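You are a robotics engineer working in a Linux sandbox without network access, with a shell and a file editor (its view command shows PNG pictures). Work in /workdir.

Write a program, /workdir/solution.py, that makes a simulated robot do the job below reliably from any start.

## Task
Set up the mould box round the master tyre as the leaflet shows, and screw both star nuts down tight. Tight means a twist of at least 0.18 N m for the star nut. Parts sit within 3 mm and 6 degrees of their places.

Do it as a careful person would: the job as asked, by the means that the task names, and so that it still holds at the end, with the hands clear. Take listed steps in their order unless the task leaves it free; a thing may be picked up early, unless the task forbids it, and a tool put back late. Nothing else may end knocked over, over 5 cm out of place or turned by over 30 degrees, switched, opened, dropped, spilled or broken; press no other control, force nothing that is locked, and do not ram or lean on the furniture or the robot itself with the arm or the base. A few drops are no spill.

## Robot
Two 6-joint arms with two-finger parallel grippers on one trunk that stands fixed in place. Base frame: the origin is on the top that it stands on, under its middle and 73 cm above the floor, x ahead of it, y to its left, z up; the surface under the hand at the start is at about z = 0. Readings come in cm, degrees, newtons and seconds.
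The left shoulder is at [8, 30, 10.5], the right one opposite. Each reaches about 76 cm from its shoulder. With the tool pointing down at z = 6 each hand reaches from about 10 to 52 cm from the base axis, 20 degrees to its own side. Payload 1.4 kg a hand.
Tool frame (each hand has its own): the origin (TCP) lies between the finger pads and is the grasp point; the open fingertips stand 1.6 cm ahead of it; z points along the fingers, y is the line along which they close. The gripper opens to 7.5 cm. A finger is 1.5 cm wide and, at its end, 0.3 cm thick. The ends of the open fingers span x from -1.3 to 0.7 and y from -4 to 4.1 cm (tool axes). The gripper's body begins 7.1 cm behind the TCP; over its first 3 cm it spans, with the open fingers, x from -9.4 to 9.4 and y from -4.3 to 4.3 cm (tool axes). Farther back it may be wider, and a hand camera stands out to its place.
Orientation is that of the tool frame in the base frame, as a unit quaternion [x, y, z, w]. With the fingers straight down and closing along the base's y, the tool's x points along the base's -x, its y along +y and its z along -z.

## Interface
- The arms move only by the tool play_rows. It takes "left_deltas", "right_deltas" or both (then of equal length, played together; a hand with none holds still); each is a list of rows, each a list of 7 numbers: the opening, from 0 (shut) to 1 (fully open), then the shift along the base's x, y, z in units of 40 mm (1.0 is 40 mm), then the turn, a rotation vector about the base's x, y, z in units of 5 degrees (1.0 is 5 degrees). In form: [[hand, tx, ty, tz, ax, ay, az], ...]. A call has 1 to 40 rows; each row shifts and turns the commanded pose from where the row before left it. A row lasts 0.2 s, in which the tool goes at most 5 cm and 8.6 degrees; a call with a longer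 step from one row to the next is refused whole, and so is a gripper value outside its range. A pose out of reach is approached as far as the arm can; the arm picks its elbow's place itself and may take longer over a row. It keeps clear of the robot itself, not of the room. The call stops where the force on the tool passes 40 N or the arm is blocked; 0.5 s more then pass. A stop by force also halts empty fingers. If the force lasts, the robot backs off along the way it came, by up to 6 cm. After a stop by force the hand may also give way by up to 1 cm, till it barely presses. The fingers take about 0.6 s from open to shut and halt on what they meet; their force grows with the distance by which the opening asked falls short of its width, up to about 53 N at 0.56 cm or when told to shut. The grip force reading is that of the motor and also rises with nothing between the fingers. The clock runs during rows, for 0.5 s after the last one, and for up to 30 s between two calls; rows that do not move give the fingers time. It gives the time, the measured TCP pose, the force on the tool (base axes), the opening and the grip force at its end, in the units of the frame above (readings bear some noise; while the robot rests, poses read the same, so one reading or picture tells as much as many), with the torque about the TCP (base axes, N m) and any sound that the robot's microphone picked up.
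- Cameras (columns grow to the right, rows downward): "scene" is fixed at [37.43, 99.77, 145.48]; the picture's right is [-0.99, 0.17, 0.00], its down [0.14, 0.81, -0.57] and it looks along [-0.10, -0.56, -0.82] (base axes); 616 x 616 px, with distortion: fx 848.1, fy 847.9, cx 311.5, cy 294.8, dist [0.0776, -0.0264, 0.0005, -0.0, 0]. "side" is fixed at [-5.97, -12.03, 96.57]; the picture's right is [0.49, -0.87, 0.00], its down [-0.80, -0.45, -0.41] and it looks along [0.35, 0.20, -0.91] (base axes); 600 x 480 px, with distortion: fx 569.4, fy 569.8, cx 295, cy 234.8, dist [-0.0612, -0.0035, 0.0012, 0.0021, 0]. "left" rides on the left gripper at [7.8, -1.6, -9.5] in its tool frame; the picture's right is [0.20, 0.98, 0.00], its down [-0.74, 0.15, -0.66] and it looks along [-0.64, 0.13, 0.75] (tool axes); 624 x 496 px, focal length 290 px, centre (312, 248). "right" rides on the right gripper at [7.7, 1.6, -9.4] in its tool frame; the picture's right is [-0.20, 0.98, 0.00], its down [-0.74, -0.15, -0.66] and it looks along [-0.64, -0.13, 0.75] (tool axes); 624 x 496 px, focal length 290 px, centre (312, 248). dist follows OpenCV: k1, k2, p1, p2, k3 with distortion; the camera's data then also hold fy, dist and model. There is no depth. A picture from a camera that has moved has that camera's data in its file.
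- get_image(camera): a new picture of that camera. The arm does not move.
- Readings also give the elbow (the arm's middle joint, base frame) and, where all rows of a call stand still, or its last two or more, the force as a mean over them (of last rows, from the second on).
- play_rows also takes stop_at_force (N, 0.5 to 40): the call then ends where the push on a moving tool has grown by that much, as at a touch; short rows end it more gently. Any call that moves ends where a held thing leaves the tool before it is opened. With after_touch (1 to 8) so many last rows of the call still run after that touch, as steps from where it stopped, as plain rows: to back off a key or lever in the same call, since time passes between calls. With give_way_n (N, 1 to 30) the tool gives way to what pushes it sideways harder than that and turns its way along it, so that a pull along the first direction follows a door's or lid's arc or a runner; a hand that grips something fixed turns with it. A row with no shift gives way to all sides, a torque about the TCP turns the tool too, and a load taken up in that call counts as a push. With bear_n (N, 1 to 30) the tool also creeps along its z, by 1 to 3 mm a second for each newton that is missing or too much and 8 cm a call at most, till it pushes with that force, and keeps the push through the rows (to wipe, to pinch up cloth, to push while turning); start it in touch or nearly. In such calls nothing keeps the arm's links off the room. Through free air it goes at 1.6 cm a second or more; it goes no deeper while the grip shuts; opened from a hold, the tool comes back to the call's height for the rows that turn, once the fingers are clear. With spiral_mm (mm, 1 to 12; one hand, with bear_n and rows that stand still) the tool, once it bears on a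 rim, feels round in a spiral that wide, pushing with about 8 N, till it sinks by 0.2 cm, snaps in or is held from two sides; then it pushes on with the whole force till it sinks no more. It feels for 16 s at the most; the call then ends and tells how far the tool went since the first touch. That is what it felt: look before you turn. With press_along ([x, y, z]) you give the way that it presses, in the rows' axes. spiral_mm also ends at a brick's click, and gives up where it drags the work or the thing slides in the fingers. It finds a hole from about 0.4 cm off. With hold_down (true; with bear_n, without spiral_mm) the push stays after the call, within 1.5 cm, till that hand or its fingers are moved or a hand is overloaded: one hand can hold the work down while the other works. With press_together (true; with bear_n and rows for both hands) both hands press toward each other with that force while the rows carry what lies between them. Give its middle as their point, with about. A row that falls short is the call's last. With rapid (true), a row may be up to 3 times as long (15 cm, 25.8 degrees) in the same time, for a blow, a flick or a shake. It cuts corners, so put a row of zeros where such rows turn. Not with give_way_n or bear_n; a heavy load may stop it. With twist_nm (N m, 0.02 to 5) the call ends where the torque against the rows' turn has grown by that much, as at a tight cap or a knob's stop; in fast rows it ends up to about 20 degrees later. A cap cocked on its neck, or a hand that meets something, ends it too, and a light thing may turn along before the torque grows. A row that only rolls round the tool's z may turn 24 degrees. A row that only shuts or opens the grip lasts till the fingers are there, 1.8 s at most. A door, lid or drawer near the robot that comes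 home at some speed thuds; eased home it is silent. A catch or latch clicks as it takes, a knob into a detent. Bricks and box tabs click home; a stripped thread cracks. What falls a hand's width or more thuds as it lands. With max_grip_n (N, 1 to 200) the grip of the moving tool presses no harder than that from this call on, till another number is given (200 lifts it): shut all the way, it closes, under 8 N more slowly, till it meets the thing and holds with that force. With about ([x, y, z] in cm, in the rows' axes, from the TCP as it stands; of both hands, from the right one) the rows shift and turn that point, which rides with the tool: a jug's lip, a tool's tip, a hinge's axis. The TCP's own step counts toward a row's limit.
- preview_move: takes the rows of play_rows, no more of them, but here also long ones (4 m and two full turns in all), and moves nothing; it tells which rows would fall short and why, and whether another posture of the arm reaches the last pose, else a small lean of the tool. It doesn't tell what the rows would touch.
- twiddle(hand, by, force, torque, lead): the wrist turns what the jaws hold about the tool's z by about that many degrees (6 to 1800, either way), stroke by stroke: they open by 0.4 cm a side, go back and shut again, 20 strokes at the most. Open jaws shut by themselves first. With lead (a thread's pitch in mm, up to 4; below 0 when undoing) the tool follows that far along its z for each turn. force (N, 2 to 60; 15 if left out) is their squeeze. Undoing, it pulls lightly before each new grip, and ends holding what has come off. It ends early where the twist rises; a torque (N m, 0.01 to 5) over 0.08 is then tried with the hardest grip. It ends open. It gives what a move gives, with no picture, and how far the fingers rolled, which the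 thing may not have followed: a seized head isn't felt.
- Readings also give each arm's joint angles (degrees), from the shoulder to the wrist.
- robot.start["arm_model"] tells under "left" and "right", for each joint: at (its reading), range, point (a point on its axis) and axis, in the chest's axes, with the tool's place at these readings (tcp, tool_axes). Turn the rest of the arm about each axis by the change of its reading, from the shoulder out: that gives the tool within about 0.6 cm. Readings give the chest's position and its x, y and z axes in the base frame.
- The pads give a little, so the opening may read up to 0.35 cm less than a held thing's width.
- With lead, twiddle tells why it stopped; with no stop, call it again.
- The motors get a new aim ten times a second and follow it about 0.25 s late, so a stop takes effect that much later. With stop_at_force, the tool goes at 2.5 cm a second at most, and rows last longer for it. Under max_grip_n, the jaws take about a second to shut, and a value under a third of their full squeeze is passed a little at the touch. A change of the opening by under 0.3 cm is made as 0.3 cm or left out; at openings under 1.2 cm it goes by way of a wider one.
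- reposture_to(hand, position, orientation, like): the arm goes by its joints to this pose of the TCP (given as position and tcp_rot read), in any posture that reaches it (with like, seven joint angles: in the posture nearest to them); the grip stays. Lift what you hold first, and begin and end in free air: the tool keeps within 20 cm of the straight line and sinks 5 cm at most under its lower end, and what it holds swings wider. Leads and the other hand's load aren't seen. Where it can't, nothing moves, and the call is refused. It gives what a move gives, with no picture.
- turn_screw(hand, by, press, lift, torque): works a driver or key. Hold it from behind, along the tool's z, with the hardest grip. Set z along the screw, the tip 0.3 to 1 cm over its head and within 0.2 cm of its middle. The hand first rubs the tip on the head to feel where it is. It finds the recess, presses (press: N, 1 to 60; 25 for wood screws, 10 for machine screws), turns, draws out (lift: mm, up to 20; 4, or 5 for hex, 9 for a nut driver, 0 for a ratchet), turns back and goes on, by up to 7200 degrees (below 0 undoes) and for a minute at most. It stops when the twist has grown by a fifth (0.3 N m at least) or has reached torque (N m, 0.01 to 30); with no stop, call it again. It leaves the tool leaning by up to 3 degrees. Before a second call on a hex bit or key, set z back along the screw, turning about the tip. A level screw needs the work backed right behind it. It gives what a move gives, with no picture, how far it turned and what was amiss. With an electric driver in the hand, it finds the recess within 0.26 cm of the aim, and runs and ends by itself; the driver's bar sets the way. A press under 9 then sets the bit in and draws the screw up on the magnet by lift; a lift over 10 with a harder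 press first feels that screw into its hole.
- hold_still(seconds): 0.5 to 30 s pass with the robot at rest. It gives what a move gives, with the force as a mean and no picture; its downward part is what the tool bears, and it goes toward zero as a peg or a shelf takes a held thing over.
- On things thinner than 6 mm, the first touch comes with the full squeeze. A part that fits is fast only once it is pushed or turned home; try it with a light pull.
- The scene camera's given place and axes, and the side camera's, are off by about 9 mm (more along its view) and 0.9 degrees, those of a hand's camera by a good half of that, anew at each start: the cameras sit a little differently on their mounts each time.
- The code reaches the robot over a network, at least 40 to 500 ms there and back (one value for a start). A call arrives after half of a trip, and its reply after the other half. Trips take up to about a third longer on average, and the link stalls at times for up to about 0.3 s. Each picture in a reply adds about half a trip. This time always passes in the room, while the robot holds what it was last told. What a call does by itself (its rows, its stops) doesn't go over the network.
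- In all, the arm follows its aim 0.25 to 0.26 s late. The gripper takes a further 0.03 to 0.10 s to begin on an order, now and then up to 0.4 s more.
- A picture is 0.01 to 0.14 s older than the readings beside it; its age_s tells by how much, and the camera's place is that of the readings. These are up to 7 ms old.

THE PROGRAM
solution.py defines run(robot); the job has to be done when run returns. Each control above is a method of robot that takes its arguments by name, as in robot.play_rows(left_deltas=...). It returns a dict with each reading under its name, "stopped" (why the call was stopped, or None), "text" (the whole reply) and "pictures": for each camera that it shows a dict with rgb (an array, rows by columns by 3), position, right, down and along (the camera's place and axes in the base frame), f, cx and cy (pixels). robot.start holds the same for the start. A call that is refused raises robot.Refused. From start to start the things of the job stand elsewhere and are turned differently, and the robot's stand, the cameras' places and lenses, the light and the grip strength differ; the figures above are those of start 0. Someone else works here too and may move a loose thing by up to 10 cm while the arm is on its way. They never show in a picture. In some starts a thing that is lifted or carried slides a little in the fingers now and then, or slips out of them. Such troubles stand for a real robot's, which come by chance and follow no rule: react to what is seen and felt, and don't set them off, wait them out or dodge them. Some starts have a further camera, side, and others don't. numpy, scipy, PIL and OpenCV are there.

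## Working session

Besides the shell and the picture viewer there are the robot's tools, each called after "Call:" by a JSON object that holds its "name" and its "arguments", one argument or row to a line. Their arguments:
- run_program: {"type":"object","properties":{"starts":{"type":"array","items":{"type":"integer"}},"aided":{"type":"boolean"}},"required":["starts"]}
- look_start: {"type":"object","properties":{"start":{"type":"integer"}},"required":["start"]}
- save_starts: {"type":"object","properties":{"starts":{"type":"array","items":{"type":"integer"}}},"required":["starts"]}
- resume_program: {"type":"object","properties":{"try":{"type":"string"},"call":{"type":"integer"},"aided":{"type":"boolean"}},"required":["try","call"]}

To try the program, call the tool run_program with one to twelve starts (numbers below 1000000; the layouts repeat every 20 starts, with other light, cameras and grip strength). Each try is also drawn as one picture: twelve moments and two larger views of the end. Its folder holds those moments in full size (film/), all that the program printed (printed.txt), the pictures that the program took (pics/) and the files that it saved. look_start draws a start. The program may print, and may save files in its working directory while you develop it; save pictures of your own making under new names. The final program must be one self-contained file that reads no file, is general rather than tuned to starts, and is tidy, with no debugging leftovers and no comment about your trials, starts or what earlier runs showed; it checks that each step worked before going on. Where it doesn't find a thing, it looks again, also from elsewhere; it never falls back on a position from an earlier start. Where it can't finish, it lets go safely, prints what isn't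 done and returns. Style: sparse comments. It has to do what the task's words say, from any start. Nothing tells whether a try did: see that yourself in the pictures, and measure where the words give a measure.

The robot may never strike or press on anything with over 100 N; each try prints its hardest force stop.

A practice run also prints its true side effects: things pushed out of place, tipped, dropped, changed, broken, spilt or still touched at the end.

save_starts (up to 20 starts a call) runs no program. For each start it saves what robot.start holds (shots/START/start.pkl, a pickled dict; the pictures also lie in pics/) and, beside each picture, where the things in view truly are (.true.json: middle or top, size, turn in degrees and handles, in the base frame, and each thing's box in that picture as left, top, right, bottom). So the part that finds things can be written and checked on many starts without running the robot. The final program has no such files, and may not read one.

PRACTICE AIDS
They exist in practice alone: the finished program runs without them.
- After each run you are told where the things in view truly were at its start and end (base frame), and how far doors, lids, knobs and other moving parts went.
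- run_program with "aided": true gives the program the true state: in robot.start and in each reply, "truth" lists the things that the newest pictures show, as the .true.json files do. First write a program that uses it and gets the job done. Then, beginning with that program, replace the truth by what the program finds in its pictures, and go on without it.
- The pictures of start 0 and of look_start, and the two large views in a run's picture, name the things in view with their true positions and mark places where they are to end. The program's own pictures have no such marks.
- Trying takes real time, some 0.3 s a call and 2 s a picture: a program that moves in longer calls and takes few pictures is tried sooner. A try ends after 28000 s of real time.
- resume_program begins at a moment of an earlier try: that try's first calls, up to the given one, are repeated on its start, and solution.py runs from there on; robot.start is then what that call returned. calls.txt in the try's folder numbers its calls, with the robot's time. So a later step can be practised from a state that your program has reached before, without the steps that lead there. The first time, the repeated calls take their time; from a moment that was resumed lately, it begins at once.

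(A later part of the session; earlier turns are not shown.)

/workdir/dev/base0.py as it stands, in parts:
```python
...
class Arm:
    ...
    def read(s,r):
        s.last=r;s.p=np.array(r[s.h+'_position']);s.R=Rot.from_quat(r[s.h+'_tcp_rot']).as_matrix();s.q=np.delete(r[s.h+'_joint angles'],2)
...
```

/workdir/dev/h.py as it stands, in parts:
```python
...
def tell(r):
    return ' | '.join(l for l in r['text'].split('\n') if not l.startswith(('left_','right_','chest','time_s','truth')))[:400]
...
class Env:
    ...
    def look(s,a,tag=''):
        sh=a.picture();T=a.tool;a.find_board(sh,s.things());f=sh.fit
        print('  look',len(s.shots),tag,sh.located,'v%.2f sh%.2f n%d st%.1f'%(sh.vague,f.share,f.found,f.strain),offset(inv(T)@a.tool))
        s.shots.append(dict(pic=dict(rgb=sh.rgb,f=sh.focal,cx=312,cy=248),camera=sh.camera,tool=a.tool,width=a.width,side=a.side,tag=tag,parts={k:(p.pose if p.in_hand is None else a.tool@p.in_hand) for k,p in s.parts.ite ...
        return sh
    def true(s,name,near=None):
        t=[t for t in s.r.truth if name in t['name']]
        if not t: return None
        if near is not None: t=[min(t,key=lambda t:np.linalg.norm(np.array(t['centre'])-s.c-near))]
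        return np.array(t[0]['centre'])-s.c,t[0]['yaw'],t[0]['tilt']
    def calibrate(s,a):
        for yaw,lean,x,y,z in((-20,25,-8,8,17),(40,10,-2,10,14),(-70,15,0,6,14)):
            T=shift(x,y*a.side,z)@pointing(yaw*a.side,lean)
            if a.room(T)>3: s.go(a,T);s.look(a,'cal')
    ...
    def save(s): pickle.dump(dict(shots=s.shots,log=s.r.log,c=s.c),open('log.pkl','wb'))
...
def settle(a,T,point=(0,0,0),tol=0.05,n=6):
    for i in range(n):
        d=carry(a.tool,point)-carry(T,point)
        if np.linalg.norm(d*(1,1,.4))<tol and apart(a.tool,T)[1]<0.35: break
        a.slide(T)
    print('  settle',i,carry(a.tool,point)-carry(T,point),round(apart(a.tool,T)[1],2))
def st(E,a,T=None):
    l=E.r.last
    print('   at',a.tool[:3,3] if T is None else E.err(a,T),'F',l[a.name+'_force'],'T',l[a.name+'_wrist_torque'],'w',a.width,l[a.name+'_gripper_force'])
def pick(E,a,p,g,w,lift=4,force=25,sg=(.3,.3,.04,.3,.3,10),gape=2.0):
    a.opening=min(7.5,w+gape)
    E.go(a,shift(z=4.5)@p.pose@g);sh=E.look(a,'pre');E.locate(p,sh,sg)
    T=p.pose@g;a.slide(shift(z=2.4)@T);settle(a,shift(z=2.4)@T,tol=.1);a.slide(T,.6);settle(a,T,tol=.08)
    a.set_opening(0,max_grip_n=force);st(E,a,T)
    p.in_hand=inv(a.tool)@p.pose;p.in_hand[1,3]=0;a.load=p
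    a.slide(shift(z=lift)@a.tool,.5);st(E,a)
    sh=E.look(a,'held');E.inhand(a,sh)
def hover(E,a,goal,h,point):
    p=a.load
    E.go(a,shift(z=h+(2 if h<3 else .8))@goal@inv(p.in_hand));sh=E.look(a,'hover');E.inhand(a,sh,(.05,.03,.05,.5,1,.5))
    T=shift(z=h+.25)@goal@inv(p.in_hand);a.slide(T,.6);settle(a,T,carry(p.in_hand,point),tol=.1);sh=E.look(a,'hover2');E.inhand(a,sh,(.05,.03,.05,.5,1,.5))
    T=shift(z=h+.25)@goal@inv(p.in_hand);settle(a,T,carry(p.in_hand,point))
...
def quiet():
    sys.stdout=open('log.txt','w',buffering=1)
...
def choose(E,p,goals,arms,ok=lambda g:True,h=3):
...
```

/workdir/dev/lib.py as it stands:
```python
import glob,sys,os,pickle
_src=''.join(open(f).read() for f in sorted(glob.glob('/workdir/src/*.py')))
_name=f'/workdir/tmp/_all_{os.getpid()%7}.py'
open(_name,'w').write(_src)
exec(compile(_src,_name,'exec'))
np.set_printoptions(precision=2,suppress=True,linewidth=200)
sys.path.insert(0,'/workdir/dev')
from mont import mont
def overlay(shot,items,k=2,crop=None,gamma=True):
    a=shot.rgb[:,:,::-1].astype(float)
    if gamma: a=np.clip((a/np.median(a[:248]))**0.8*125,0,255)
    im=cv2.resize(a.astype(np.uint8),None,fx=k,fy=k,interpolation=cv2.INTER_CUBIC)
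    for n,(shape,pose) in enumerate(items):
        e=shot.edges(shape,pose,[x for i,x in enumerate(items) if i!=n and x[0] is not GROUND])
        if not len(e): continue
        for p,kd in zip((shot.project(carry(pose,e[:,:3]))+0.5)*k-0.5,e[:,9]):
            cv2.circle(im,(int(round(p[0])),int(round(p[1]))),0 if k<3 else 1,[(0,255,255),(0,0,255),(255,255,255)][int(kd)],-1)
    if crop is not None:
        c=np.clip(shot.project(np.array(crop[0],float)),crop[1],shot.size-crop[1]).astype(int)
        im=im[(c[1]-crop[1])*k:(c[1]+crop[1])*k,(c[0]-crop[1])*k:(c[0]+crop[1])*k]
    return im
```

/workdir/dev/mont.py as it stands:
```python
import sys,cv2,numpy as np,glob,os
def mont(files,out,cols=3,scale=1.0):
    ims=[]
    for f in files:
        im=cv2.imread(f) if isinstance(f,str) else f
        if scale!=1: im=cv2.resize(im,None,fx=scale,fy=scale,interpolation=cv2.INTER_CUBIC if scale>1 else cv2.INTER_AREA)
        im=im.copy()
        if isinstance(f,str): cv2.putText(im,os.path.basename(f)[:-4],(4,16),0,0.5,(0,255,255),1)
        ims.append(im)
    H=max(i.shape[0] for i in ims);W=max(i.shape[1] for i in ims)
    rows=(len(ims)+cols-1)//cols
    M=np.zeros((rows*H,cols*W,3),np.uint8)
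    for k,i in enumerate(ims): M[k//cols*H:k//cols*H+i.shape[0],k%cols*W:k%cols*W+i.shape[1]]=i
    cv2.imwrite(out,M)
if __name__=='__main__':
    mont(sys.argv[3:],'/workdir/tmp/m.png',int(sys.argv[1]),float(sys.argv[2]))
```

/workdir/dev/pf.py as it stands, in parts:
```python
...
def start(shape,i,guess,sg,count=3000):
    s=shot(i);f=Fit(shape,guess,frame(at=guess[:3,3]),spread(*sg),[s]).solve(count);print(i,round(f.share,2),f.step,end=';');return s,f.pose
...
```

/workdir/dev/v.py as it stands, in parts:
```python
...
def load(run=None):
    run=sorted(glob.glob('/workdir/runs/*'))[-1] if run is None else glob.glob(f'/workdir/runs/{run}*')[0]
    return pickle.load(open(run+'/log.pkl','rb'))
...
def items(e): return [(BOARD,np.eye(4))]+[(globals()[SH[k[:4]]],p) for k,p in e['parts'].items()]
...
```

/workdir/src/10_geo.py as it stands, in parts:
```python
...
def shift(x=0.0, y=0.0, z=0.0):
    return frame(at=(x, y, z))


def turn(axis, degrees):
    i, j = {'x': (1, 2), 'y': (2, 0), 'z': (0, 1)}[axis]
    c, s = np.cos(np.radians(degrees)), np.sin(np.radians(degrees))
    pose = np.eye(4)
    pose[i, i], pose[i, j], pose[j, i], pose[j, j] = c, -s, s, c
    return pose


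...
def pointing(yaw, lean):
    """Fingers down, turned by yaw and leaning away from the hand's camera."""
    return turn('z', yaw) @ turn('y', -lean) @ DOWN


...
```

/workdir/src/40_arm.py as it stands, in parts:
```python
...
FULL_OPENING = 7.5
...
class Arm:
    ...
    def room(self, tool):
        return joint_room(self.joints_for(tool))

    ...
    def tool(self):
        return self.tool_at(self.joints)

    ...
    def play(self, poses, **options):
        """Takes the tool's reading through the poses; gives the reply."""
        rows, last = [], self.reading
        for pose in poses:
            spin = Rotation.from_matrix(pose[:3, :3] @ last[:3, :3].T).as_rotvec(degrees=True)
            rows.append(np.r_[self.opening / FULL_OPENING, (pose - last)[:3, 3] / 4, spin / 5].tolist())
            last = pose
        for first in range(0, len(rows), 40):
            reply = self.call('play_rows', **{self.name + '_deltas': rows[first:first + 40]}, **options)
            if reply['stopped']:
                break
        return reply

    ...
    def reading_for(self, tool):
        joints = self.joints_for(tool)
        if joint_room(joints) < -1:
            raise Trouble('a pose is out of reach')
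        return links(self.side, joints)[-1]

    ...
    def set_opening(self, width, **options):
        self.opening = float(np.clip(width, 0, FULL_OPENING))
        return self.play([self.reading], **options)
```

Call:
{"name": "run_program", "arguments": {
  "starts": [3],
  "aided": true
}}

```text
start 3: the program ran to its end; ended at 142 s after 41 calls; force stops 0; side effects: none; picture: runs/016_start3/film.png
truly, at the start (base frame, cm): master tyre middle [21.0, 11.9, 1.8], turned -7.0 degrees; long mould wall middle [33.7, 22.3, 3.3], turned -90.0 degrees; short mould wall middle [33.7, -30.2, 3.3], turned -90.0 degrees; long mould wall middle [40.2, 22.3, 3.3], turned -90.0 degrees; short mould wall middle [40.2, -30.2, 3.3], turned -90.0 degrees; pouring bar middle [36.2, -18.2, 3.1], turned 0.0 degrees; star nut middle [42.8, -39.5, 0.8], turned 92.0 degrees; star nut middle [48.7, -27.8, 0.8], turned -162.0 degrees; yellow resin bottle middle [62.7, -42.7, 6.3], turned -98.0 degrees; silicone tub middle [59.7, 49.3, 5.0], turned -76.0 degrees; teal resin bottle middle [59.7, -52.2, 6.3], turned -118.0 degrees; mould leaflet middle [57.7, 3.5, 13.3], turned -91.0 degrees; mould project board middle [31.2, 0.3, 1.4], turned -90.0 degrees; mould base plate middle [31.2, 0.3, 4.9], turned -90.0 degrees; primer can middle [61.7, 67.3, 7.9], turned -105.0 degrees
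truly, at the end (base frame, cm): master tyre middle [21.0, 11.9, 1.8], turned -7.0 degrees; long mould wall middle [33.7, 22.3, 3.3], turned -90.0 degrees; short mould wall middle [33.7, -30.2, 3.3], turned -90.0 degrees; long mould wall middle [40.2, 22.3, 3.3], turned -90.0 degrees; short mould wall middle [40.2, -30.2, 3.3], turned -90.0 degrees; pouring bar middle [36.2, -18.2, 3.1], turned 0.0 degrees; star nut middle [42.8, -39.5, 0.8], turned 92.0 degrees; star nut middle [31.2, -6.9, 8.9], turned -132.0 degrees; mould base plate middle [31.2, 0.3, 4.9], turned -90.0 degrees; mould project board middle [31.2, 0.3, 1.4], turned -90.0 degrees; mould leaflet middle [57.7, 3.5, 13.3], turned -91.0 degrees; silicone tub middle [59.7, 49.3, 5.0], turned -76.0 degrees; primer can middle [61.7, 67.3, 7.9], turned -105.0 degrees
```

```bash
cd /workdir; cat $(ls -d runs/* | tail -1)/log.txt | grep -v '^left_\|^chest'
```

```text
  look 0 cal True v2.41 sh0.98 n658 st1.6 [ 0.52  0.87 -0.33 -1.77 -0.31 -1.23]
  look 1 cal True v0.38 sh0.96 n475 st5.2 [-0.15  0.07 -0.02 -0.57  0.12  0.48]
  look 2 cal True v0.27 sh0.98 n695 st6.0 [ 0.14 -0.22  0.03  0.23 -0.25 -0.  ]
[ 17.5 -28.1   0.8]
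choose 1.4130218693123182 right [ -0.    -0.     1.25 -90.   155.88   0.  ] [ 1.    1.   12.97  7.93]
  look 3 pre True v0.42 sh0.00 n155 st3.1 [ 0.2   0.08  0.18  0.23  0.05 -0.33]
  locate sh0.62 n78 [ 0.06 -0.05 -0.01 -0.   -0.    0.2 ] [0.01 0.02 0.04 0.29 0.29 1.15]
  settle 2 [-0.05 -0.   -0.18] 0.28
  settle 5 [0.15 0.06 0.41] 0.5
   at [-0.28  0.15  0.41  0.62  0.46 -0.14] F [-1.9, -0.4, 10.4] T [0.0, 0.19, 0.03] w 2.38 24.1
   at [ 16.68 -28.15   3.01] F [-3.9, -0.6, -0.5] T [0.05, -0.07, 0.01] w 2.38 23.1
  look 4 held True v0.23 sh0.00 n118 st7.5 [-0.16  0.14  0.01 -0.26  0.13  0.19]
  inhand sh0.55 n59 [ 0.16 -0.    0.11 -0.16  0.5  -0.21] [0.04 0.02 0.05 0.77 0.88 0.8 ]
  look 5 hover True v0.19 sh0.97 n457 st5.1 [-0.03  0.14  0.   -0.01 -0.18  0.23]
  inhand sh0.69 n63 [-0.01 -0.01  0.01  0.06 -0.07 -0.06] [0.03 0.01 0.04 0.43 0.64 0.46]
  settle 1 [-0.08 -0.04 -0.04] 0.18
  look 6 hover2 True v0.14 sh0.97 n447 st6.4 [ 0.08 -0.03 -0.03 -0.04 -0.14 -0.21]
  inhand sh0.67 n64 [-0.01 -0.    0.01  0.01 -0.09 -0.01] [0.03 0.01 0.04 0.43 0.66 0.45]
  settle 2 [-0.02  0.03  0.06] 0.21
(array([-0.1, -7.1, 10.2]), -120.0, 1)
   at [ 0.08  0.07  0.53  0.32 -0.32 -0.15] F [2.1, 3.1, 2.0] T [-0.06, 0.02, -0.05] w 2.38 23.1
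(array([ 0.1, -7.1, 10.2]), -120.0, 1)
   at [ 0.1   0.06  0.25  0.33 -0.3  -0.16] F [1.0, 1.5, 0.7] T [-0.04, 0.02, 0.0] w 2.38 23.9
(array([ 0.1, -7.1,  9.9]), -120.0, 1)
   at [ 0.09  0.02  0.08  0.25 -0.23 -0.17] F [1.6, 2.4, 1.5] T [-0.06, 0.04, -0.01] w 2.38 23.2
(array([ 0. , -7.1,  9.7]), -120.0, 1)
   at [ 0.04  0.03 -0.12  0.16 -0.16 -0.19] F [0.9, -0.4, 0.9] T [-0.01, 0.02, 0.02] w 2.38 24.0
(array([ 0. , -7.1,  9.5]), -120.0, 1)
  look 7  True v0.16 sh0.97 n433 st1.2 [ 0.02 -0.02 -0.02  0.01 -0.11 -0.11]
   at [ 0.   -0.02 -0.35  0.08 -0.19 -0.09] F [3.2, 2.8, 1.3] T [-0.04, -0.02, -0.01] w 2.38 24.0
(array([ 0. , -7.2,  9.3]), -120.0, 1)
  look 8  True v0.10 sh0.97 n430 st1.0 [ 0.03  0.01  0.01  0.02 -0.02 -0.02]
   >> 36 twiddle fingers rolled: 3.0 | strokes: 3 | stopped: the arm has no room for the strokes
time_s: 77.2
right_position: [31.88, -8.26, 10.3]
right_tcp_rot: [0.667, 0.745, -0.024, 0.002]
right_force: [1.5, 1.2, -0.8]
right_wrist_torque: [-0.09, 0.0, 0.03]
right_gripper_width: 2.34
right_gripper_force: 11.6
right_joint angles: [33.8, 12.0, 0.0, 96.0, 74.6, 90.9, 117.6]
right_elbow: [12.2, -25.81, 36.31]
fingers rolled: 3.0
strokes: 3
stopped: the arm has no room for the strokes
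   at [  0.19  -0.71  -0.86  -0.09   0.14 -22.1 ] F [1.5, 1.2, -0.8] T [-0.09, 0.0, 0.03] w 2.34 11.6
  look 9  True v0.17 sh0.97 n385 st1.3 [ 0.04 -0.01 -0.04 -0.07 -0.07 -0.02]
(array([ 0. , -7.2,  8.9]), -127.0, 0)
   >> 38 twiddle fingers rolled: 2.0 | strokes: 2 | stopped: the grip shut on nothing
time_s: 139.9
right_position: [31.92, -9.33, 8.7]
right_tcp_rot: [0.676, 0.736, -0.033, 0.003]
right_force: [1.8, 1.0, 0.1]
right_mean force: [-0.92, -1.53, 0.07]
right_wrist_torque: [0.01, -0.07, 0.04]
right_gripper_width: 0.0
right_gripper_force: 17.2
right_joint angles: [32.5, 11.9, 0.0, 99.7, 72.0, 91.3, 117.7]
right_elbow: [12.3, -25.99, 36.28]
fingers rolled: 2.0
strokes: 2
stopped: the grip shut on nothing
   at [  0.27  -1.77  -2.44  -1.06   0.49 -23.58] F [1.8, 1.0, 0.1] T [0.01, -0.07, 0.04] w 0.0 17.2
  look 10  True v0.13 sh0.96 n373 st15.8 [-0.15  0.08 -0.01  0.04 -0.03  0.28]
(array([ 0. , -7.2,  8.9]), -132.0, 0)
   >> 40 twiddle fingers rolled: 0.0 | strokes: 0 | stopped: the jaws are shut, and hold nothing
time_s: 142.2
right_position: [31.92, -9.33, 8.69]
right_tcp_rot: [0.677, 0.735, -0.034, 0.002]
right_force: [0.5, -0.8, 0.3]
right_mean force: [-0.24, -0.34, -0.06]
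right_wrist_torque: [-0.07, -0.06, 0.01]
right_gripper_width: 0.0
right_gripper_force: 17.2
right_joint angles: [32.4, 11.9, 0.0, 99.7, 72.0, 91.2, 117.8]
right_elbow: [12.3, -25.99, 36.28]
fingers rolled: 0.0
strokes: 0
stopped: the jaws are shut, and hold nothing
   at [  0.36  -1.9   -2.44  -1.14   0.69 -24.  ] F [0.5, -0.8, 0.3] T [-0.07, -0.06, 0.01] w 0.0 17.2
  look 11  True v0.09 sh0.96 n364 st1.7 [-0.    0.01 -0.02 -0.09 -0.01 -0.02]
(array([ 0. , -7.2,  8.9]), -132.0, 0)
```

```bash
cd /workdir; cat > solution.py <<'E'
import sys; sys.path.insert(0,'/workdir/dev')
from h import *
def run(robot):
    quiet();E=Env(robot);L,R=E.L,E.R
    try:
        E.calibrate(R);a=R
        p=min([E.parts['nut0'],E.parts['nut1']],key=lambda p:p.pose[1,3])
        print(p.pose[:3,3])
        print([(k,round(a.room(shift(0,-7.2,9.5)@pointing(k,0)))) for k in range(-180,180,20)])
        a,g,goal=choose(E,p,[shift(0,-7.2,9.6)@turn('z',k) for k in range(0,360,20)],[R],ok=lambda g:g.pose[2,2]<-.999,h=2)
        pick(E,a,p,g.pose,2.42,sg=(.3,.3,.04,.3,.3,10),lift=3.5,gape=1.6)
        goal=shift(0,-7.2,9.6)@pointing(130,0)@p.in_hand;goal=shift(0,-7.2,9.6)@turn('z',np.degrees(np.arctan2(goal[1,0],goal[0,0])))
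        hover(E,a,goal,0.3,(0,0,-.8));print(E.true('nut',goal[:3,3]))
        T=goal@inv(p.in_hand)
        for i in range(9):
            a.play([shift(z=-.1)@a.reading,shift(z=-.2)@a.reading]);st(E,a,T)
            if i>3: E.look(a);print(E.true('nut',goal[:3,3]))
        goal[2,3]=(a.tool@p.in_hand)[2,3];g=inv(p.in_hand);yaw=0
        for s in range(5):
            print('STROKE',s)
            for k in range(1,7 if s<2 else 2):
                n=30 if s<2 else 180
                path=[a.reading_for(goal@shift(z=-.15)@turn('z',-(k-1)*n-j)@g) for j in np.arange(7.5,n+.1,7.5)]
                a.play(path,twist_nm=.25);st(E,a,goal@turn('z',-k*n)@g);E.look(a);print(E.true('nut',goal[:3,3]))
            a.load=None;p.pose=a.tool@p.in_hand;gi=p.in_hand;a.set_opening(3.8)
            goal[2,3]=E.true('nut',goal[:3,3])[0][2]
            a.play([a.reading_for(goal@turn('z',-180+j)@g) for j in np.arange(7.5,180.1,7.5)]);st(E,a,goal@g)
            E.look(a);print(E.true('nut',goal[:3,3]));settle(a,goal@g,tol=.1);a.set_opening(0,max_grip_n=25);st(E,a,goal@g);a.load=p
    finally: E.save()
E
```

```text
(no output)
```

Call:
{"name": "run_program", "arguments": {
  "starts": [3],
  "aided": true
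}}

```text
start 3: the program crashed; ended at 61 s after 50 calls; force stops 0; side effects: none; picture: runs/017_start3/film.png
truly, at the start (base frame, cm): master tyre middle [21.0, 11.9, 1.8], turned -7.0 degrees; long mould wall middle [33.7, 22.3, 3.3], turned -90.0 degrees; short mould wall middle [33.7, -30.2, 3.3], turned -90.0 degrees; long mould wall middle [40.2, 22.3, 3.3], turned -90.0 degrees; short mould wall middle [40.2, -30.2, 3.3], turned -90.0 degrees; pouring bar middle [36.2, -18.2, 3.1], turned 0.0 degrees; star nut middle [42.8, -39.5, 0.8], turned 92.0 degrees; star nut middle [48.7, -27.8, 0.8], turned -162.0 degrees; yellow resin bottle middle [62.7, -42.7, 6.3], turned -98.0 degrees; silicone tub middle [59.7, 49.3, 5.0], turned -76.0 degrees; teal resin bottle middle [59.7, -52.2, 6.3], turned -118.0 degrees; mould leaflet middle [57.7, 3.5, 13.3], turned -91.0 degrees; mould project board middle [31.2, 0.3, 1.4], turned -90.0 degrees; mould base plate middle [31.2, 0.3, 4.9], turned -90.0 degrees; primer can middle [61.7, 67.3, 7.9], turned -105.0 degrees
truly, at the end (base frame, cm): master tyre middle [21.0, 11.9, 1.8], turned -7.0 degrees; long mould wall middle [33.7, 22.3, 3.3], turned -90.0 degrees; short mould wall middle [33.7, -30.2, 3.3], turned -90.0 degrees; long mould wall middle [40.2, 22.3, 3.3], turned -90.0 degrees; short mould wall middle [40.2, -30.2, 3.3], turned -90.0 degrees; pouring bar middle [36.2, -18.2, 3.1], turned 0.0 degrees; star nut middle [28.9, -6.4, 3.5], turned -11.0 degrees; star nut middle [48.7, -27.8, 0.8], turned -162.0 degrees; mould base plate middle [31.2, 0.3, 4.9], turned -90.0 degrees; mould project board middle [31.2, 0.3, 1.4], turned -90.0 degrees; mould leaflet middle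 [57.7, 3.5, 13.3], turned -91.0 degrees; silicone tub middle [59.7, 49.3, 5.0], turned -76.0 degrees; primer can middle [61.7, 67.3, 7.9], turned -105.0 degrees
Traceback (most recent call last):
  File "solution.py", line 27, in run
    a.play([a.reading_for(goal@turn('z',-180+j)@g) for j in np.arange(7.5,180.1,7.5)]);st(E,a,goal@g)
    ~~~~~~^^^^^^^^^^^^^^^^^^^^^^^^^^^^^^^^^^^^^^^^^^^^^^^^^^^^^^^^^^^^^^^^^^^^^^^^^^^^
  File "/workdir/tmp/_all_1.py", line 635, in play
    reply = self.call('play_rows', **{self.name + '_deltas': rows[first:first + 40]}, **options)
  File "/workdir/tmp/_all_1.py", line 641, in call
    reply = getattr(self.robot, control)(**arguments)
  File "/workdir/dev/h.py", line 8, in g
    r=f(**a);s.n+=1;s.truth=r.get('truth',s.truth);s.last=r
Refused: row 1 steps farther than a row can; nothing moved
```

```bash
cd /workdir; cat $(ls -d runs/* | tail -1)/log.txt | grep -v '^left_\|^chest\|  look\|>>.*of: [^|]*$' | cut -c1-220
```

```text
[ 11.6 -39.8   0.8]
[(-180, -14), (-160, -36), (-140, -59), (-120, -42), (-100, -19), (-80, 2), (-60, 15), (-40, 14), (-20, 13), (0, 12), (20, 11), (40, 11), (60, 11), (80, 12), (100, 13), (120, 14), (140, 15), (160, 8)]
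choose 1.360122765463876 right [   0.     -0.      1.25 -180.      0.      0.  ] [ 1.    1.   16.07  7.82]
  locate sh0.93 n109 [-0.14 -0.05  0.01  0.   -0.02  0.05] [0.01 0.02 0.04 0.29 0.29 0.95]
  settle 0 [ 0.05 -0.06  0.08] 0.22
  settle 0 [ 0.02 -0.01  0.03] 0.19
   at [-0.08 -0.01 -0.12  0.01  0.37 -0.1 ] F [-1.9, 0.3, -0.2] T [0.03, 0.01, -0.04] w 2.38 24.1
   at [ 11.24 -39.81   4.75] F [-0.3, 0.9, -1.0] T [0.0, -0.01, -0.02] w 2.38 24.2
  inhand sh0.73 n52 [ 0.02 -0.02 -0.02  0.23  0.01 -0.06] [0.04 0.02 0.05 0.82 1.09 0.87]
  inhand sh0.63 n59 [ 0.06  0.01  0.07 -0.03  0.2   0.01] [0.03 0.01 0.04 0.47 0.71 0.47]
  settle 2 [-0.02 -0.09  0.01] 0.16
  inhand sh0.60 n57 [-0.01  0.    0.01 -0.02  0.01  0.02] [0.03 0.01 0.04 0.47 0.72 0.47]
  settle 3 [0.04 0.02 0.02] 0.2
(array([ 0.1, -7.2, 10.2]), -50.0, 2)
   at [ 0.04  0.1   0.54  0.05 -0.17  0.09] F [-0.2, -1.0, 0.3] T [-0.04, 0.03, -0.03] w 2.38 24.2
   at [ 0.04  0.07  0.44  0.05 -0.18  0.1 ] F [0.5, -0.1, -0.3] T [-0.03, 0.03, 0.0] w 2.38 24.1
   at [ 0.06  0.11  0.28  0.05 -0.18  0.11] F [1.0, 0.8, 1.1] T [-0.02, 0.05, 0.0] w 2.38 24.8
   at [ 0.06  0.15  0.06  0.09 -0.33  0.23] F [1.8, -0.5, 1.4] T [0.03, 0.05, -0.03] w 2.38 24.2
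   at [ 0.07  0.14  0.05  0.09 -0.33  0.13] F [1.4, 2.1, 2.8] T [-0.01, 0.07, 0.0] w 2.38 24.4
(array([ 0.2, -7.2,  9.6]), -50.0, 2)
   at [ 0.1   0.07  0.02  0.1  -0.31  0.11] F [1.6, 1.8, 5.3] T [0.03, 0.09, -0.01] w 2.38 24.8
(array([ 0.2, -7.2,  9.6]), -50.0, 2)
   at [ 0.12  0.05  0.03  0.44 -0.64  0.08] F [1.1, 1.0, 5.1] T [0.0, 0.11, 0.0] w 2.38 23.9
(array([ 0.2, -7.2,  9.6]), -50.0, 2)
   at [ 0.13  0.03  0.02  0.56 -0.85 -0.04] F [1.0, 1.8, 6.4] T [0.01, 0.1, -0.04] w 2.38 24.4
(array([ 0.2, -7.2,  9.6]), -50.0, 2)
   at [ 0.17 -0.03  0.01  0.56 -1.1   0.03] F [1.0, 2.4, 7.1] T [-0.02, 0.09, -0.03] w 2.38 23.7
(array([ 0.2, -7.2,  9.6]), -50.0, 2)
STROKE 0
   at [ 0.2  -0.14  0.01  0.11 -1.19  0.7 ] F [-4.1, -1.5, 4.0] T [0.0, 0.06, 0.07] w 2.38 23.3
(array([ 0.2, -7.4,  9.6]), -79.0, 2)
   at [ 0.09 -0.24 -0.    0.57 -0.38  0.51] F [-0.8, -1.6, 5.1] T [0.07, -0.01, 0.01] w 2.38 24.7
(array([ 0.2, -7.5,  9.6]), -110.0, 3)
   at [-0.12 -0.31  0.01  0.22 -0.06 -0.41] F [1.8, 0.8, 8.5] T [0.03, -0.05, 0.07] w 2.38 24.2
(array([ 0. , -7.6,  9.6]), -140.0, 2)
   at [-0.35 -0.16 -0.01  0.84  0.06  0.05] F [1.9, -0.8, 8.2] T [-0.1, -0.02, 0.06] w 2.38 24.6
(array([-0.2, -7.4,  9.6]), -170.0, 2)
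   at [-0.34  0.18 -0.02  1.11 -0.22  0.25] F [1.9, -0.7, 11.2] T [-0.03, -0.06, 0.03] w 2.38 24.6
(array([-0.3, -7.1,  9.6]), 160.0, 2)
   at [-0.14  0.4  -0.04  0.75  0.11 -0.21] F [2.9, 0.5, 11.3] T [-0.16, 0.04, 0.12] w 2.38 24.2
(array([-0.1, -6.8,  9.6]), 130.0, 1)
```

```bash
cd /workdir; python - <<'E'
s=open('src/40_arm.py').read()
old=s[s.index("        for pose in poses:\n            spin"):s.index("        for first in range(0, len(rows), 40)")]
new='''        for pose in poses:
            spin = Rotation.from_matrix(pose[:3, :3] @ last[:3, :3].T).as_rotvec(degrees=True)
            step = (pose - last)[:3, 3]
            count = int(max(np.linalg.norm(step) / 4.5, np.linalg.norm(spin) / 8.3)) + 1
            rows += [np.r_[self.opening / FULL_OPENING, step / 4 / count, spin / 5 / count].tolist()] * count
            last = pose
'''
open('src/40_arm.py','w').write(s.replace(old,new))
s=open('solution.py').read()
s=s.replace("""        for i in range(9):
            a.play([shift(z=-.1)@a.reading,shift(z=-.2)@a.reading]);st(E,a,T)
            if i>3: E.look(a);print(E.true('nut',goal[:3,3]))
""","""        settle(a,shift(.15,0,.3)@T)
        for i in range(3):
            a.play([shift(z=-.1)@a.reading,shift(z=-.2)@a.reading]);st(E,a,T)
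        E.look(a);print(E.true('nut',goal[:3,3]))
        r=a.play([a.reading]*3,bear_n=6,spiral_mm=4);print(r['time_s'],tell(r));st(E,a,T)
        E.look(a);print(E.true('nut',goal[:3,3]))
""")
open('solution.py','w').write(s)
E
```

```text
(no output)
```

Call:
{"name": "run_program", "arguments": {
  "starts": [3],
  "aided": true
}}

```text
start 3: the program ran to its end; ended at 152 s after 95 calls; force stops 0; side effects: star nut is still touched; picture: runs/018_start3/film.png
truly, at the start (base frame, cm): master tyre middle [21.0, 11.9, 1.8], turned -7.0 degrees; long mould wall middle [33.7, 22.3, 3.3], turned -90.0 degrees; short mould wall middle [33.7, -30.2, 3.3], turned -90.0 degrees; long mould wall middle [40.2, 22.3, 3.3], turned -90.0 degrees; short mould wall middle [40.2, -30.2, 3.3], turned -90.0 degrees; pouring bar middle [36.2, -18.2, 3.1], turned 0.0 degrees; star nut middle [42.8, -39.5, 0.8], turned 92.0 degrees; star nut middle [48.7, -27.8, 0.8], turned -162.0 degrees; yellow resin bottle middle [62.7, -42.7, 6.3], turned -98.0 degrees; silicone tub middle [59.7, 49.3, 5.0], turned -76.0 degrees; teal resin bottle middle [59.7, -52.2, 6.3], turned -118.0 degrees; mould leaflet middle [57.7, 3.5, 13.3], turned -91.0 degrees; mould project board middle [31.2, 0.3, 1.4], turned -90.0 degrees; mould base plate middle [31.2, 0.3, 4.9], turned -90.0 degrees; primer can middle [61.7, 67.3, 7.9], turned -105.0 degrees
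truly, at the end (base frame, cm): master tyre middle [21.0, 11.9, 1.8], turned -7.0 degrees; long mould wall middle [33.7, 22.3, 3.3], turned -90.0 degrees; short mould wall middle [33.7, -30.2, 3.3], turned -90.0 degrees; long mould wall middle [40.2, 22.3, 3.3], turned -90.0 degrees; short mould wall middle [40.2, -30.2, 3.3], turned -90.0 degrees; pouring bar middle [36.2, -18.2, 3.1], turned 0.0 degrees; star nut middle [31.2, -6.9, 8.7], turned 168.0 degrees; star nut middle [48.7, -27.8, 0.8], turned -162.0 degrees; mould base plate middle [31.2, 0.3, 4.9], turned -90.0 degrees; mould project board middle [31.2, 0.3, 1.4], turned -90.0 degrees; mould leaflet middle [57.7, 3.5, 13.3], turned -91.0 degrees; silicone tub middle [59.7, 49.3, 5.0], turned -76.0 degrees; primer can middle [61.7, 67.3, 7.9], turned -105.0 degrees
```

```bash
cd /workdir; cat $(ls -d runs/* | tail -1)/log.txt | grep -v '^left_\|^chest\|  look\|>>.*of: [^|]*$' | cut -c1-420 | tail -n +12
```

```text
  inhand sh0.61 n53 [ 0.   -0.    0.    0.   -0.06  0.02] [0.03 0.01 0.03 0.45 0.71 0.48]
  settle 1 [-0.04 -0.01  0.  ] 0.19
(array([ 0. , -7.3, 10.3]), -50.0, 0)
  settle 5 [ 0.01  0.01 -0.11] 0.27
   at [ 0.17 -0.01  0.08 -0.1   0.03  0.07] F [0.7, 1.9, 0.7] T [-0.03, 0.0, -0.04] w 2.34 24.1
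   at [ 0.14 -0.06 -0.08 -0.1   0.03  0.07] F [1.5, 2.5, 1.7] T [-0.02, 0.05, 0.0] w 2.34 24.9
   at [ 0.14 -0.05 -0.09 -0.1   0.03  0.08] F [1.5, 2.6, 3.4] T [-0.01, 0.06, -0.01] w 2.34 24.7
(array([ 0.2, -7.3,  9.6]), -50.0, 0)
   >> 33 play_rows right joints allow a turn about the tool's z of: [210.0, -30.0] | the right tool went since the first touch: [0.09, 0.0, 0.01]
64.7 right joints allow a turn about the tool's z of: [210.0, -30.0] | the right tool went since the first touch: [0.09, 0.0, 0.01]
   at [ 0.06  0.11 -0.13  0.8  -2.3   0.56] F [1.3, 1.8, 8.0] T [0.02, 0.1, -0.02] w 2.34 23.8
(array([ 0.3, -7.3,  9.6]), -50.0, 2)
STROKE 0
   at [ 0.13 -0.16  0.    0.88 -1.28  0.45] F [1.8, 0.7, 8.0] T [0.05, 0.06, 0.01] w 2.34 25.2
(array([ 0.2, -7.5,  9.6]), -80.0, 1)
   at [-0.02 -0.24 -0.01  1.54 -0.4  -0.15] F [2.2, 1.0, 10.6] T [0.02, 0.03, 0.07] w 2.34 24.7
(array([ 0.1, -7.6,  9.6]), -111.0, 2)
   at [-0.15 -0.2  -0.01  1.62  0.33 -0.28] F [1.5, -1.2, 10.8] T [-0.05, -0.02, 0.06] w 2.34 25.1
(array([-0.1, -7.5,  9.6]), -141.0, 2)
   at [-0.19 -0.09 -0.01  1.48 -0.43  0.27] F [4.8, 0.0, 13.7] T [0.03, 0.02, 0.03] w 2.34 25.1
(array([-0.2, -7.4,  9.6]), -170.0, 2)
   at [-0.04  0.04 -0.86  0.46 -0.03 -0.1 ] F [5.1, -0.5, 10.5] T [-0.05, 0.09, 0.14] w 2.38 25.1
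(array([ 0. , -7.2,  8.9]), 160.0, 0)
   at [-0.08 -0.01 -0.93  0.08  0.09 -0.25] F [3.6, -3.2, 6.5] T [0.18, -0.23, 0.06] w 2.38 25.1
(array([ 0. , -7.2,  8.8]), 130.0, 0)
   at [-0.28  1.33 -1.05 -3.24 -0.63 -0.95] F [2.1, 2.6, 1.0] T [-0.02, 0.04, -0.07] w 3.76 0.0
(array([ 0. , -7.2,  8.9]), 164.0, 0)
  settle 2 [-0.05 -0.07 -0.  ] 0.21
   at [-0.06  0.04  0.01  0.13 -0.23  0.39] F [-2.8, -4.8, -1.1] T [0.08, -0.05, -0.02] w 2.57 25.1
STROKE 1
   at [ 0.04 -0.04  0.06  0.13 -0.34  0.51] F [-2.5, -2.3, -0.5] T [-0.08, 0.16, 0.04] w 2.57 25.2
(array([ 0. , -7.2,  8.9]), 134.0, 0)
   at [ 0.07 -0.02  0.06  0.37 -0.7  -0.3 ] F [-4.1, -4.2, -0.8] T [0.13, 0.07, 0.05] w 2.57 25.4
(array([ 0. , -7.2,  8.8]), 103.0, 0)
   at [ 0.14 -0.04  0.03  0.45 -0.36 -0.04] F [1.2, 2.0, 2.2] T [0.01, -0.06, 0.05] w 2.57 25.0
(array([ 0. , -7.2,  8.8]), 74.0, 0)
   at [ 0.14 -0.09  0.02  0.47  0.   -0.36] F [4.9, 3.3, 3.0] T [-0.13, -0.03, 0.08] w 2.57 24.9
(array([ 0. , -7.2,  8.8]), 44.0, 0)
   at [ 0.1  -0.1  -0.06  0.62 -0.04 -0.4 ] F [-3.3, -1.2, 1.0] T [-0.22, -0.14, 0.08] w 2.57 25.3
(array([ 0. , -7.2,  8.8]), 14.0, 0)
   at [ 0.   -0.12 -0.08  0.63 -0.21 -0.18] F [-0.8, -2.3, 1.2] T [0.02, -0.1, 0.05] w 2.57 24.7
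(array([ 0. , -7.2,  8.8]), -16.0, 0)
   at [-0.33 -0.03 -0.6  -0.24 -1.24 -0.54] F [1.9, 0.9, 0.6] T [0.0, 0.03, -0.03] w 3.8 0.0
(array([ 0. , -7.2,  8.8]), -16.0, 0)
  settle 2 [0.07 0.04 0.09] 0.22
   at [ 0.03 -0.01  0.13 -0.1   0.12  0.29] F [-2.1, -2.1, -0.3] T [0.06, 0.0, 0.02] w 2.57 25.2
STROKE 2
   at [ 0.03 -0.08  0.07 -0.32  0.27  0.82] F [2.1, 0.6, 2.9] T [0.21, -0.14, 0.1] w 2.57 25.1
(array([ 0. , -7.2,  8.8]), 165.0, 0)
   at [ 0.18  0.16 -0.14 -0.24  0.54 -1.2 ] F [4.0, 3.9, 1.2] T [0.0, 0.04, -0.04] w 3.8 0.1
(array([ 0. , -7.2,  8.8]), 165.0, 0)
  settle 1 [-0.02 -0.03  0.01] 0.31
   at [-0.02 -0.02  0.02  0.05 -0.06  0.52] F [1.4, 1.4, -0.2] T [-0.05, 0.08, 0.01] w 2.57 24.8
STROKE 3
   at [ 0.02 -0.07 -0.03 -0.68  0.59  1.06] F [0.1, -0.5, 0.9] T [0.25, -0.18, 0.07] w 2.57 25.2
(array([ 0. , -7.2,  8.7]), -13.0, 0)
   at [ 0.01  0.15 -0.15 -0.5   0.55 -1.13] F [2.0, 1.5, 0.2] T [0.0, 0.0, -0.06] w 3.8 0.0
(array([ 0. , -7.2,  8.7]), -13.0, 0)
  settle 1 [-0.05 -0.02  0.04] 0.1
   at [-0.04 -0.    0.05 -0.06 -0.04  0.33] F [-0.8, -1.0, 0.6] T [-0.01, 0.01, 0.04] w 2.57 24.9
STROKE 4
   at [ 0.01 -0.1  -0.05 -0.52  0.38  0.94] F [-4.0, -2.3, 0.3] T [0.16, -0.2, 0.01] w 2.57 24.4
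(array([ 0. , -7.2,  8.7]), 168.0, 0)
   at [ 0.1   0.03 -0.13 -0.51  0.29 -0.8 ] F [-0.4, 0.5, 0.5] T [0.01, -0.01, -0.05] w 3.8 0.0
(array([ 0. , -7.2,  8.7]), 168.0, 0)
  settle 5 [ 0.04  0.05 -0.08] 0.2
   at [ 0.05 -0.05 -0.01  0.17 -0.17 -0.15] F [4.6, 5.0, 3.2] T [-0.15, 0.11, -0.05] w 2.57 25.2
```

```bash
cd /workdir/dev; cat > c1.py <<'E'
from lib import *
ims=[]
for s in range(0,40,2):
    st=pickle.load(open(f'/workdir/shots/{s}/start.pkl','rb'))
    ims.append(np.asarray(st['pictures']['right' if s%4 else 'left']['rgb'])[:300,:,::-1])
mont(ims,'/workdir/tmp/m.png',4,0.6)
import json,glob
for s in range(20):
    t={}
    for f in glob.glob(f'/workdir/shots/{s}/pics/*.true.json'):
        j=json.load(open(f));j=j if isinstance(j,list) else j.get('things',j)
        for x in j: t[(x['name'],tuple(x['centre']))]=x
    c=[np.array(k[1]) for k in t if 'base plate' in k[0]][0];c[2]=0
    print(s,c[:2],' '.join('%s(%.1f,%.1f,%.1f|%d,%d)'%(k[0].split()[-1],*(np.array(k[1])-c),x['yaw'],x['tilt']) for k,x in sorted(t.items()) if not any(w in k[0] for w in('wall','plate','board'))))
E
python c1.py
```

```text
0 [31.2 10.3] tyre(-8.7,14.1,1.8|23,0) leaflet(26.6,-0.8,13.3|-88,0) bar(5.0,-18.5,3.1|0,0) tub(28.5,49.0,5.0|-76,0) nut(-9.3,-30.2,1.7|-81,0) nut(-2.2,-13.5,1.7|-19,0) bottle(28.5,-52.5,6.3|-118,0) bottle(31.5,-43.0,6.3|-98,0)
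1 [36.2  0.3] tyre(-13.2,-3.9,1.8|174,0) leaflet(27.0,4.7,13.3|-89,0) bar(1.2,-16.0,2.8|4,25) nut(-11.2,-26.3,1.7|33,0) nut(-6.5,-35.6,1.7|14,0) bottle(28.5,-52.5,6.3|-118,0) bottle(31.5,-43.0,6.3|-98,0)
2 [36.2 15.3] tyre(-12.8,-3.6,1.8|-150,0) leaflet(26.0,0.0,13.3|-90,0) bar(5.0,-18.5,3.1|0,0) tub(28.5,49.0,5.0|-76,0) nut(-9.2,-21.2,1.7|120,0) nut(-8.3,-27.2,1.7|47,0) bottle(28.5,-52.5,6.3|-118,0) bottle(31.5,-43.0,6.3|-98,0)
3 [31.2  0.3] tyre(-10.2,11.6,1.8|-7,0) leaflet(26.5,3.2,13.3|-91,0) bar(5.0,-18.5,3.1|0,0) can(30.5,67.0,7.9|-105,0) tub(28.5,49.0,5.0|-76,0) nut(11.6,-39.8,0.8|92,0) nut(17.5,-28.1,0.8|-162,0) bottle(28.5,-52.5,6.3|-118,0) bottle(31.5,-43.0,6.3|-98,0)
4 [31.2  5.3] tyre(-5.7,14.0,1.8|70,0) leaflet(26.7,-1.3,13.3|-90,0) bar(0.4,-16.8,2.8|176,21) tub(28.5,49.0,5.0|-76,0) nut(-9.7,-34.8,1.7|-128,0) nut(-7.4,-40.0,0.8|-18,0) bottle(28.5,-52.5,6.3|-118,0) bottle(31.5,-43.0,6.3|-98,0)
5 [36.2  5.3] tyre(-12.9,-4.5,1.8|48,0) leaflet(26.0,0.0,13.3|-90,0) bar(1.1,-18.5,3.1|34,6) nut(-8.3,-37.5,1.7|-170,0) nut(15.7,-33.3,1.7|-124,0) bottle(28.5,-52.5,6.3|-118,0) bottle(31.5,-43.0,6.3|-98,0)
6 [36.2 15.3] tyre(-13.2,3.3,1.8|74,0) leaflet(26.6,0.3,13.3|-89,0) bar(-4.4,-17.8,2.8|171,4) tub(28.5,49.0,5.0|-76,0) nut(-11.4,-39.7,0.8|41,0) nut(11.2,-39.7,1.2|175,90) bottle(28.5,-52.5,6.3|-118,0) bottle(31.5,-43.0,6.3|-98,0)
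7 [36.2 15.3] tyre(-14.2,6.7,1.8|156,0) leaflet(26.0,0.0,13.3|-90,0) bar(5.0,-18.5,3.1|0,0) tub(28.5,49.0,5.0|-76,0) nut(-2.1,-12.0,1.7|-171,0) nut(9.5,-37.9,1.7|-1,0) bottle(28.5,-52.5,6.3|-118,0) bottle(31.5,-43.0,6.3|-98,0)
8 [31.2 10.3] tyre(-13.1,5.2,1.8|-17,0) leaflet(26.1,-5.8,13.3|-90,0) bar(-2.3,-39.7,1.9|171,11) tub(28.5,49.0,5.0|-76,0) nut(-11.2,-1.3,1.7|105,0) nut(0.3,-11.4,1.7|7,0) bottle(28.5,-52.5,6.3|-118,0) bottle(31.5,-43.0,6.3|-98,0)
9 [31.2  5.3] tyre(-8.6,16.9,1.8|124,0) leaflet(26.6,0.9,13.3|-91,0) bar(5.0,-18.5,3.1|0,0) tub(28.5,49.0,5.0|-76,0) nut(-14.4,-3.4,1.7|-162,0) nut(-14.1,-31.0,1.7|81,0) bottle(28.5,-52.5,6.3|-118,0) bottle(31.5,-43.0,6.3|-98,0)
10 [36.2 -4.7] tyre(-3.8,13.8,1.8|165,0) leaflet(26.6,-2.2,13.3|-91,0) bar(-6.3,-19.8,2.2|-114,0) can(30.5,67.0,7.9|-105,0) tub(28.5,49.0,5.0|-76,0) nut(13.3,-33.9,1.7|-144,0) nut(14.6,-28.1,1.7|-101,0) bottle(28.5,-52.5,6.3|-118,0) bottle(31.5,-43.0,6.3|-98,0)
11 [36.2  5.3] tyre(-10.0,22.6,1.8|-143,0) leaflet(26.1,1.6,13.3|-90,0) bar(2.5,-13.7,2.6|-9,15) tub(28.5,49.0,5.0|-76,0) nut(8.3,-36.9,1.7|102,0) nut(13.4,-29.1,1.7|65,0) bottle(28.5,-52.5,6.3|-118,0) bottle(31.5,-43.0,6.3|-98,0)
12 [36.2  5.3] tyre(-11.6,22.7,1.8|-29,0) leaflet(26.4,-0.1,13.3|-89,0) bar(-2.3,-25.0,2.2|-86,0) tub(28.5,49.0,5.0|-76,0) nut(1.3,-37.3,1.7|-44,0) nut(13.7,-34.5,1.7|128,0) bottle(28.5,-52.5,6.3|-118,0) bottle(31.5,-43.0,6.3|-98,0)
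13 [36.2  5.3] tyre(-12.3,9.8,1.8|-90,0) leaflet(26.0,0.0,13.3|-90,0) bar(-8.2,-15.7,2.2|-168,0) tub(28.5,49.0,5.0|-76,0) nut(-8.1,-34.3,1.7|-86,0) nut(-7.7,-24.8,1.7|-64,0) bottle(28.5,-52.5,6.3|-118,0) bottle(31.5,-43.0,6.3|-98,0)
14 [36.2  5.3] tyre(11.1,31.6,1.8|89,0) leaflet(26.6,0.4,13.3|-89,0) bar(5.0,-18.5,3.1|0,0) tub(28.5,49.0,5.0|-76,0) nut(-11.7,-34.2,1.7|127,0) nut(16.9,-30.5,1.0|78,16) bottle(28.5,-52.5,6.3|-118,0) bottle(31.5,-43.0,6.3|-98,0)
15 [36.2 15.3] tyre(-11.2,14.0,1.8|-86,0) leaflet(26.0,0.0,13.3|-90,0) bar(-6.5,-21.7,2.7|-179,3) tub(28.5,49.0,5.0|-76,0) nut(-6.7,-36.3,1.7|-71,0) nut(-6.0,-12.6,1.7|-165,0) bottle(28.5,-52.5,6.3|-118,0) bottle(31.5,-43.0,6.3|-98,0)
16 [36.2 15.3] tyre(-13.8,0.0,1.8|21,0) leaflet(26.4,-1.4,13.3|-89,0) bar(5.0,-18.5,3.1|0,0) tub(28.5,49.0,5.0|-76,0) nut(-13.6,-26.3,1.7|-76,0) nut(-7.6,-17.1,1.7|27,0) bottle(28.5,-52.5,6.3|-118,0) bottle(31.5,-43.0,6.3|-98,0)
17 [31.2  5.3] tyre(-4.0,16.3,1.8|-134,0) leaflet(26.2,1.4,13.3|-89,0) bar(-2.1,-17.3,2.9|172,5) tub(28.5,49.0,5.0|-76,0) nut(-10.2,-29.5,1.7|-109,0) nut(20.3,-24.0,0.8|-3,180) bottle(28.5,-52.5,6.3|-118,0) bottle(31.5,-43.0,6.3|-98,0)
18 [31.2  0.3] tyre(-1.8,28.7,1.8|-3,0) leaflet(26.8,0.4,13.3|-89,0) bar(-11.0,-27.1,2.2|-72,0) can(30.5,67.0,7.9|-105,0) tub(28.5,49.0,5.0|-76,0) nut(6.1,-23.2,1.7|-88,0) nut(13.1,-33.7,1.7|-156,0) bottle(28.5,-52.5,6.3|-118,0) bottle(31.5,-43.0,6.3|-98,0)
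19 [36.2  5.3] tyre(-14.1,15.9,1.8|-102,0) leaflet(26.5,-0.2,13.3|-91,0) bar(-0.8,-12.8,2.2|1,0) tub(28.5,49.0,5.0|-76,0) nut(3.1,-37.7,1.7|65,0) nut(16.9,-30.8,1.0|-73,16) bottle(28.5,-52.5,6.3|-118,0) bottle(31.5,-43.0,6.3|-98,0)
```

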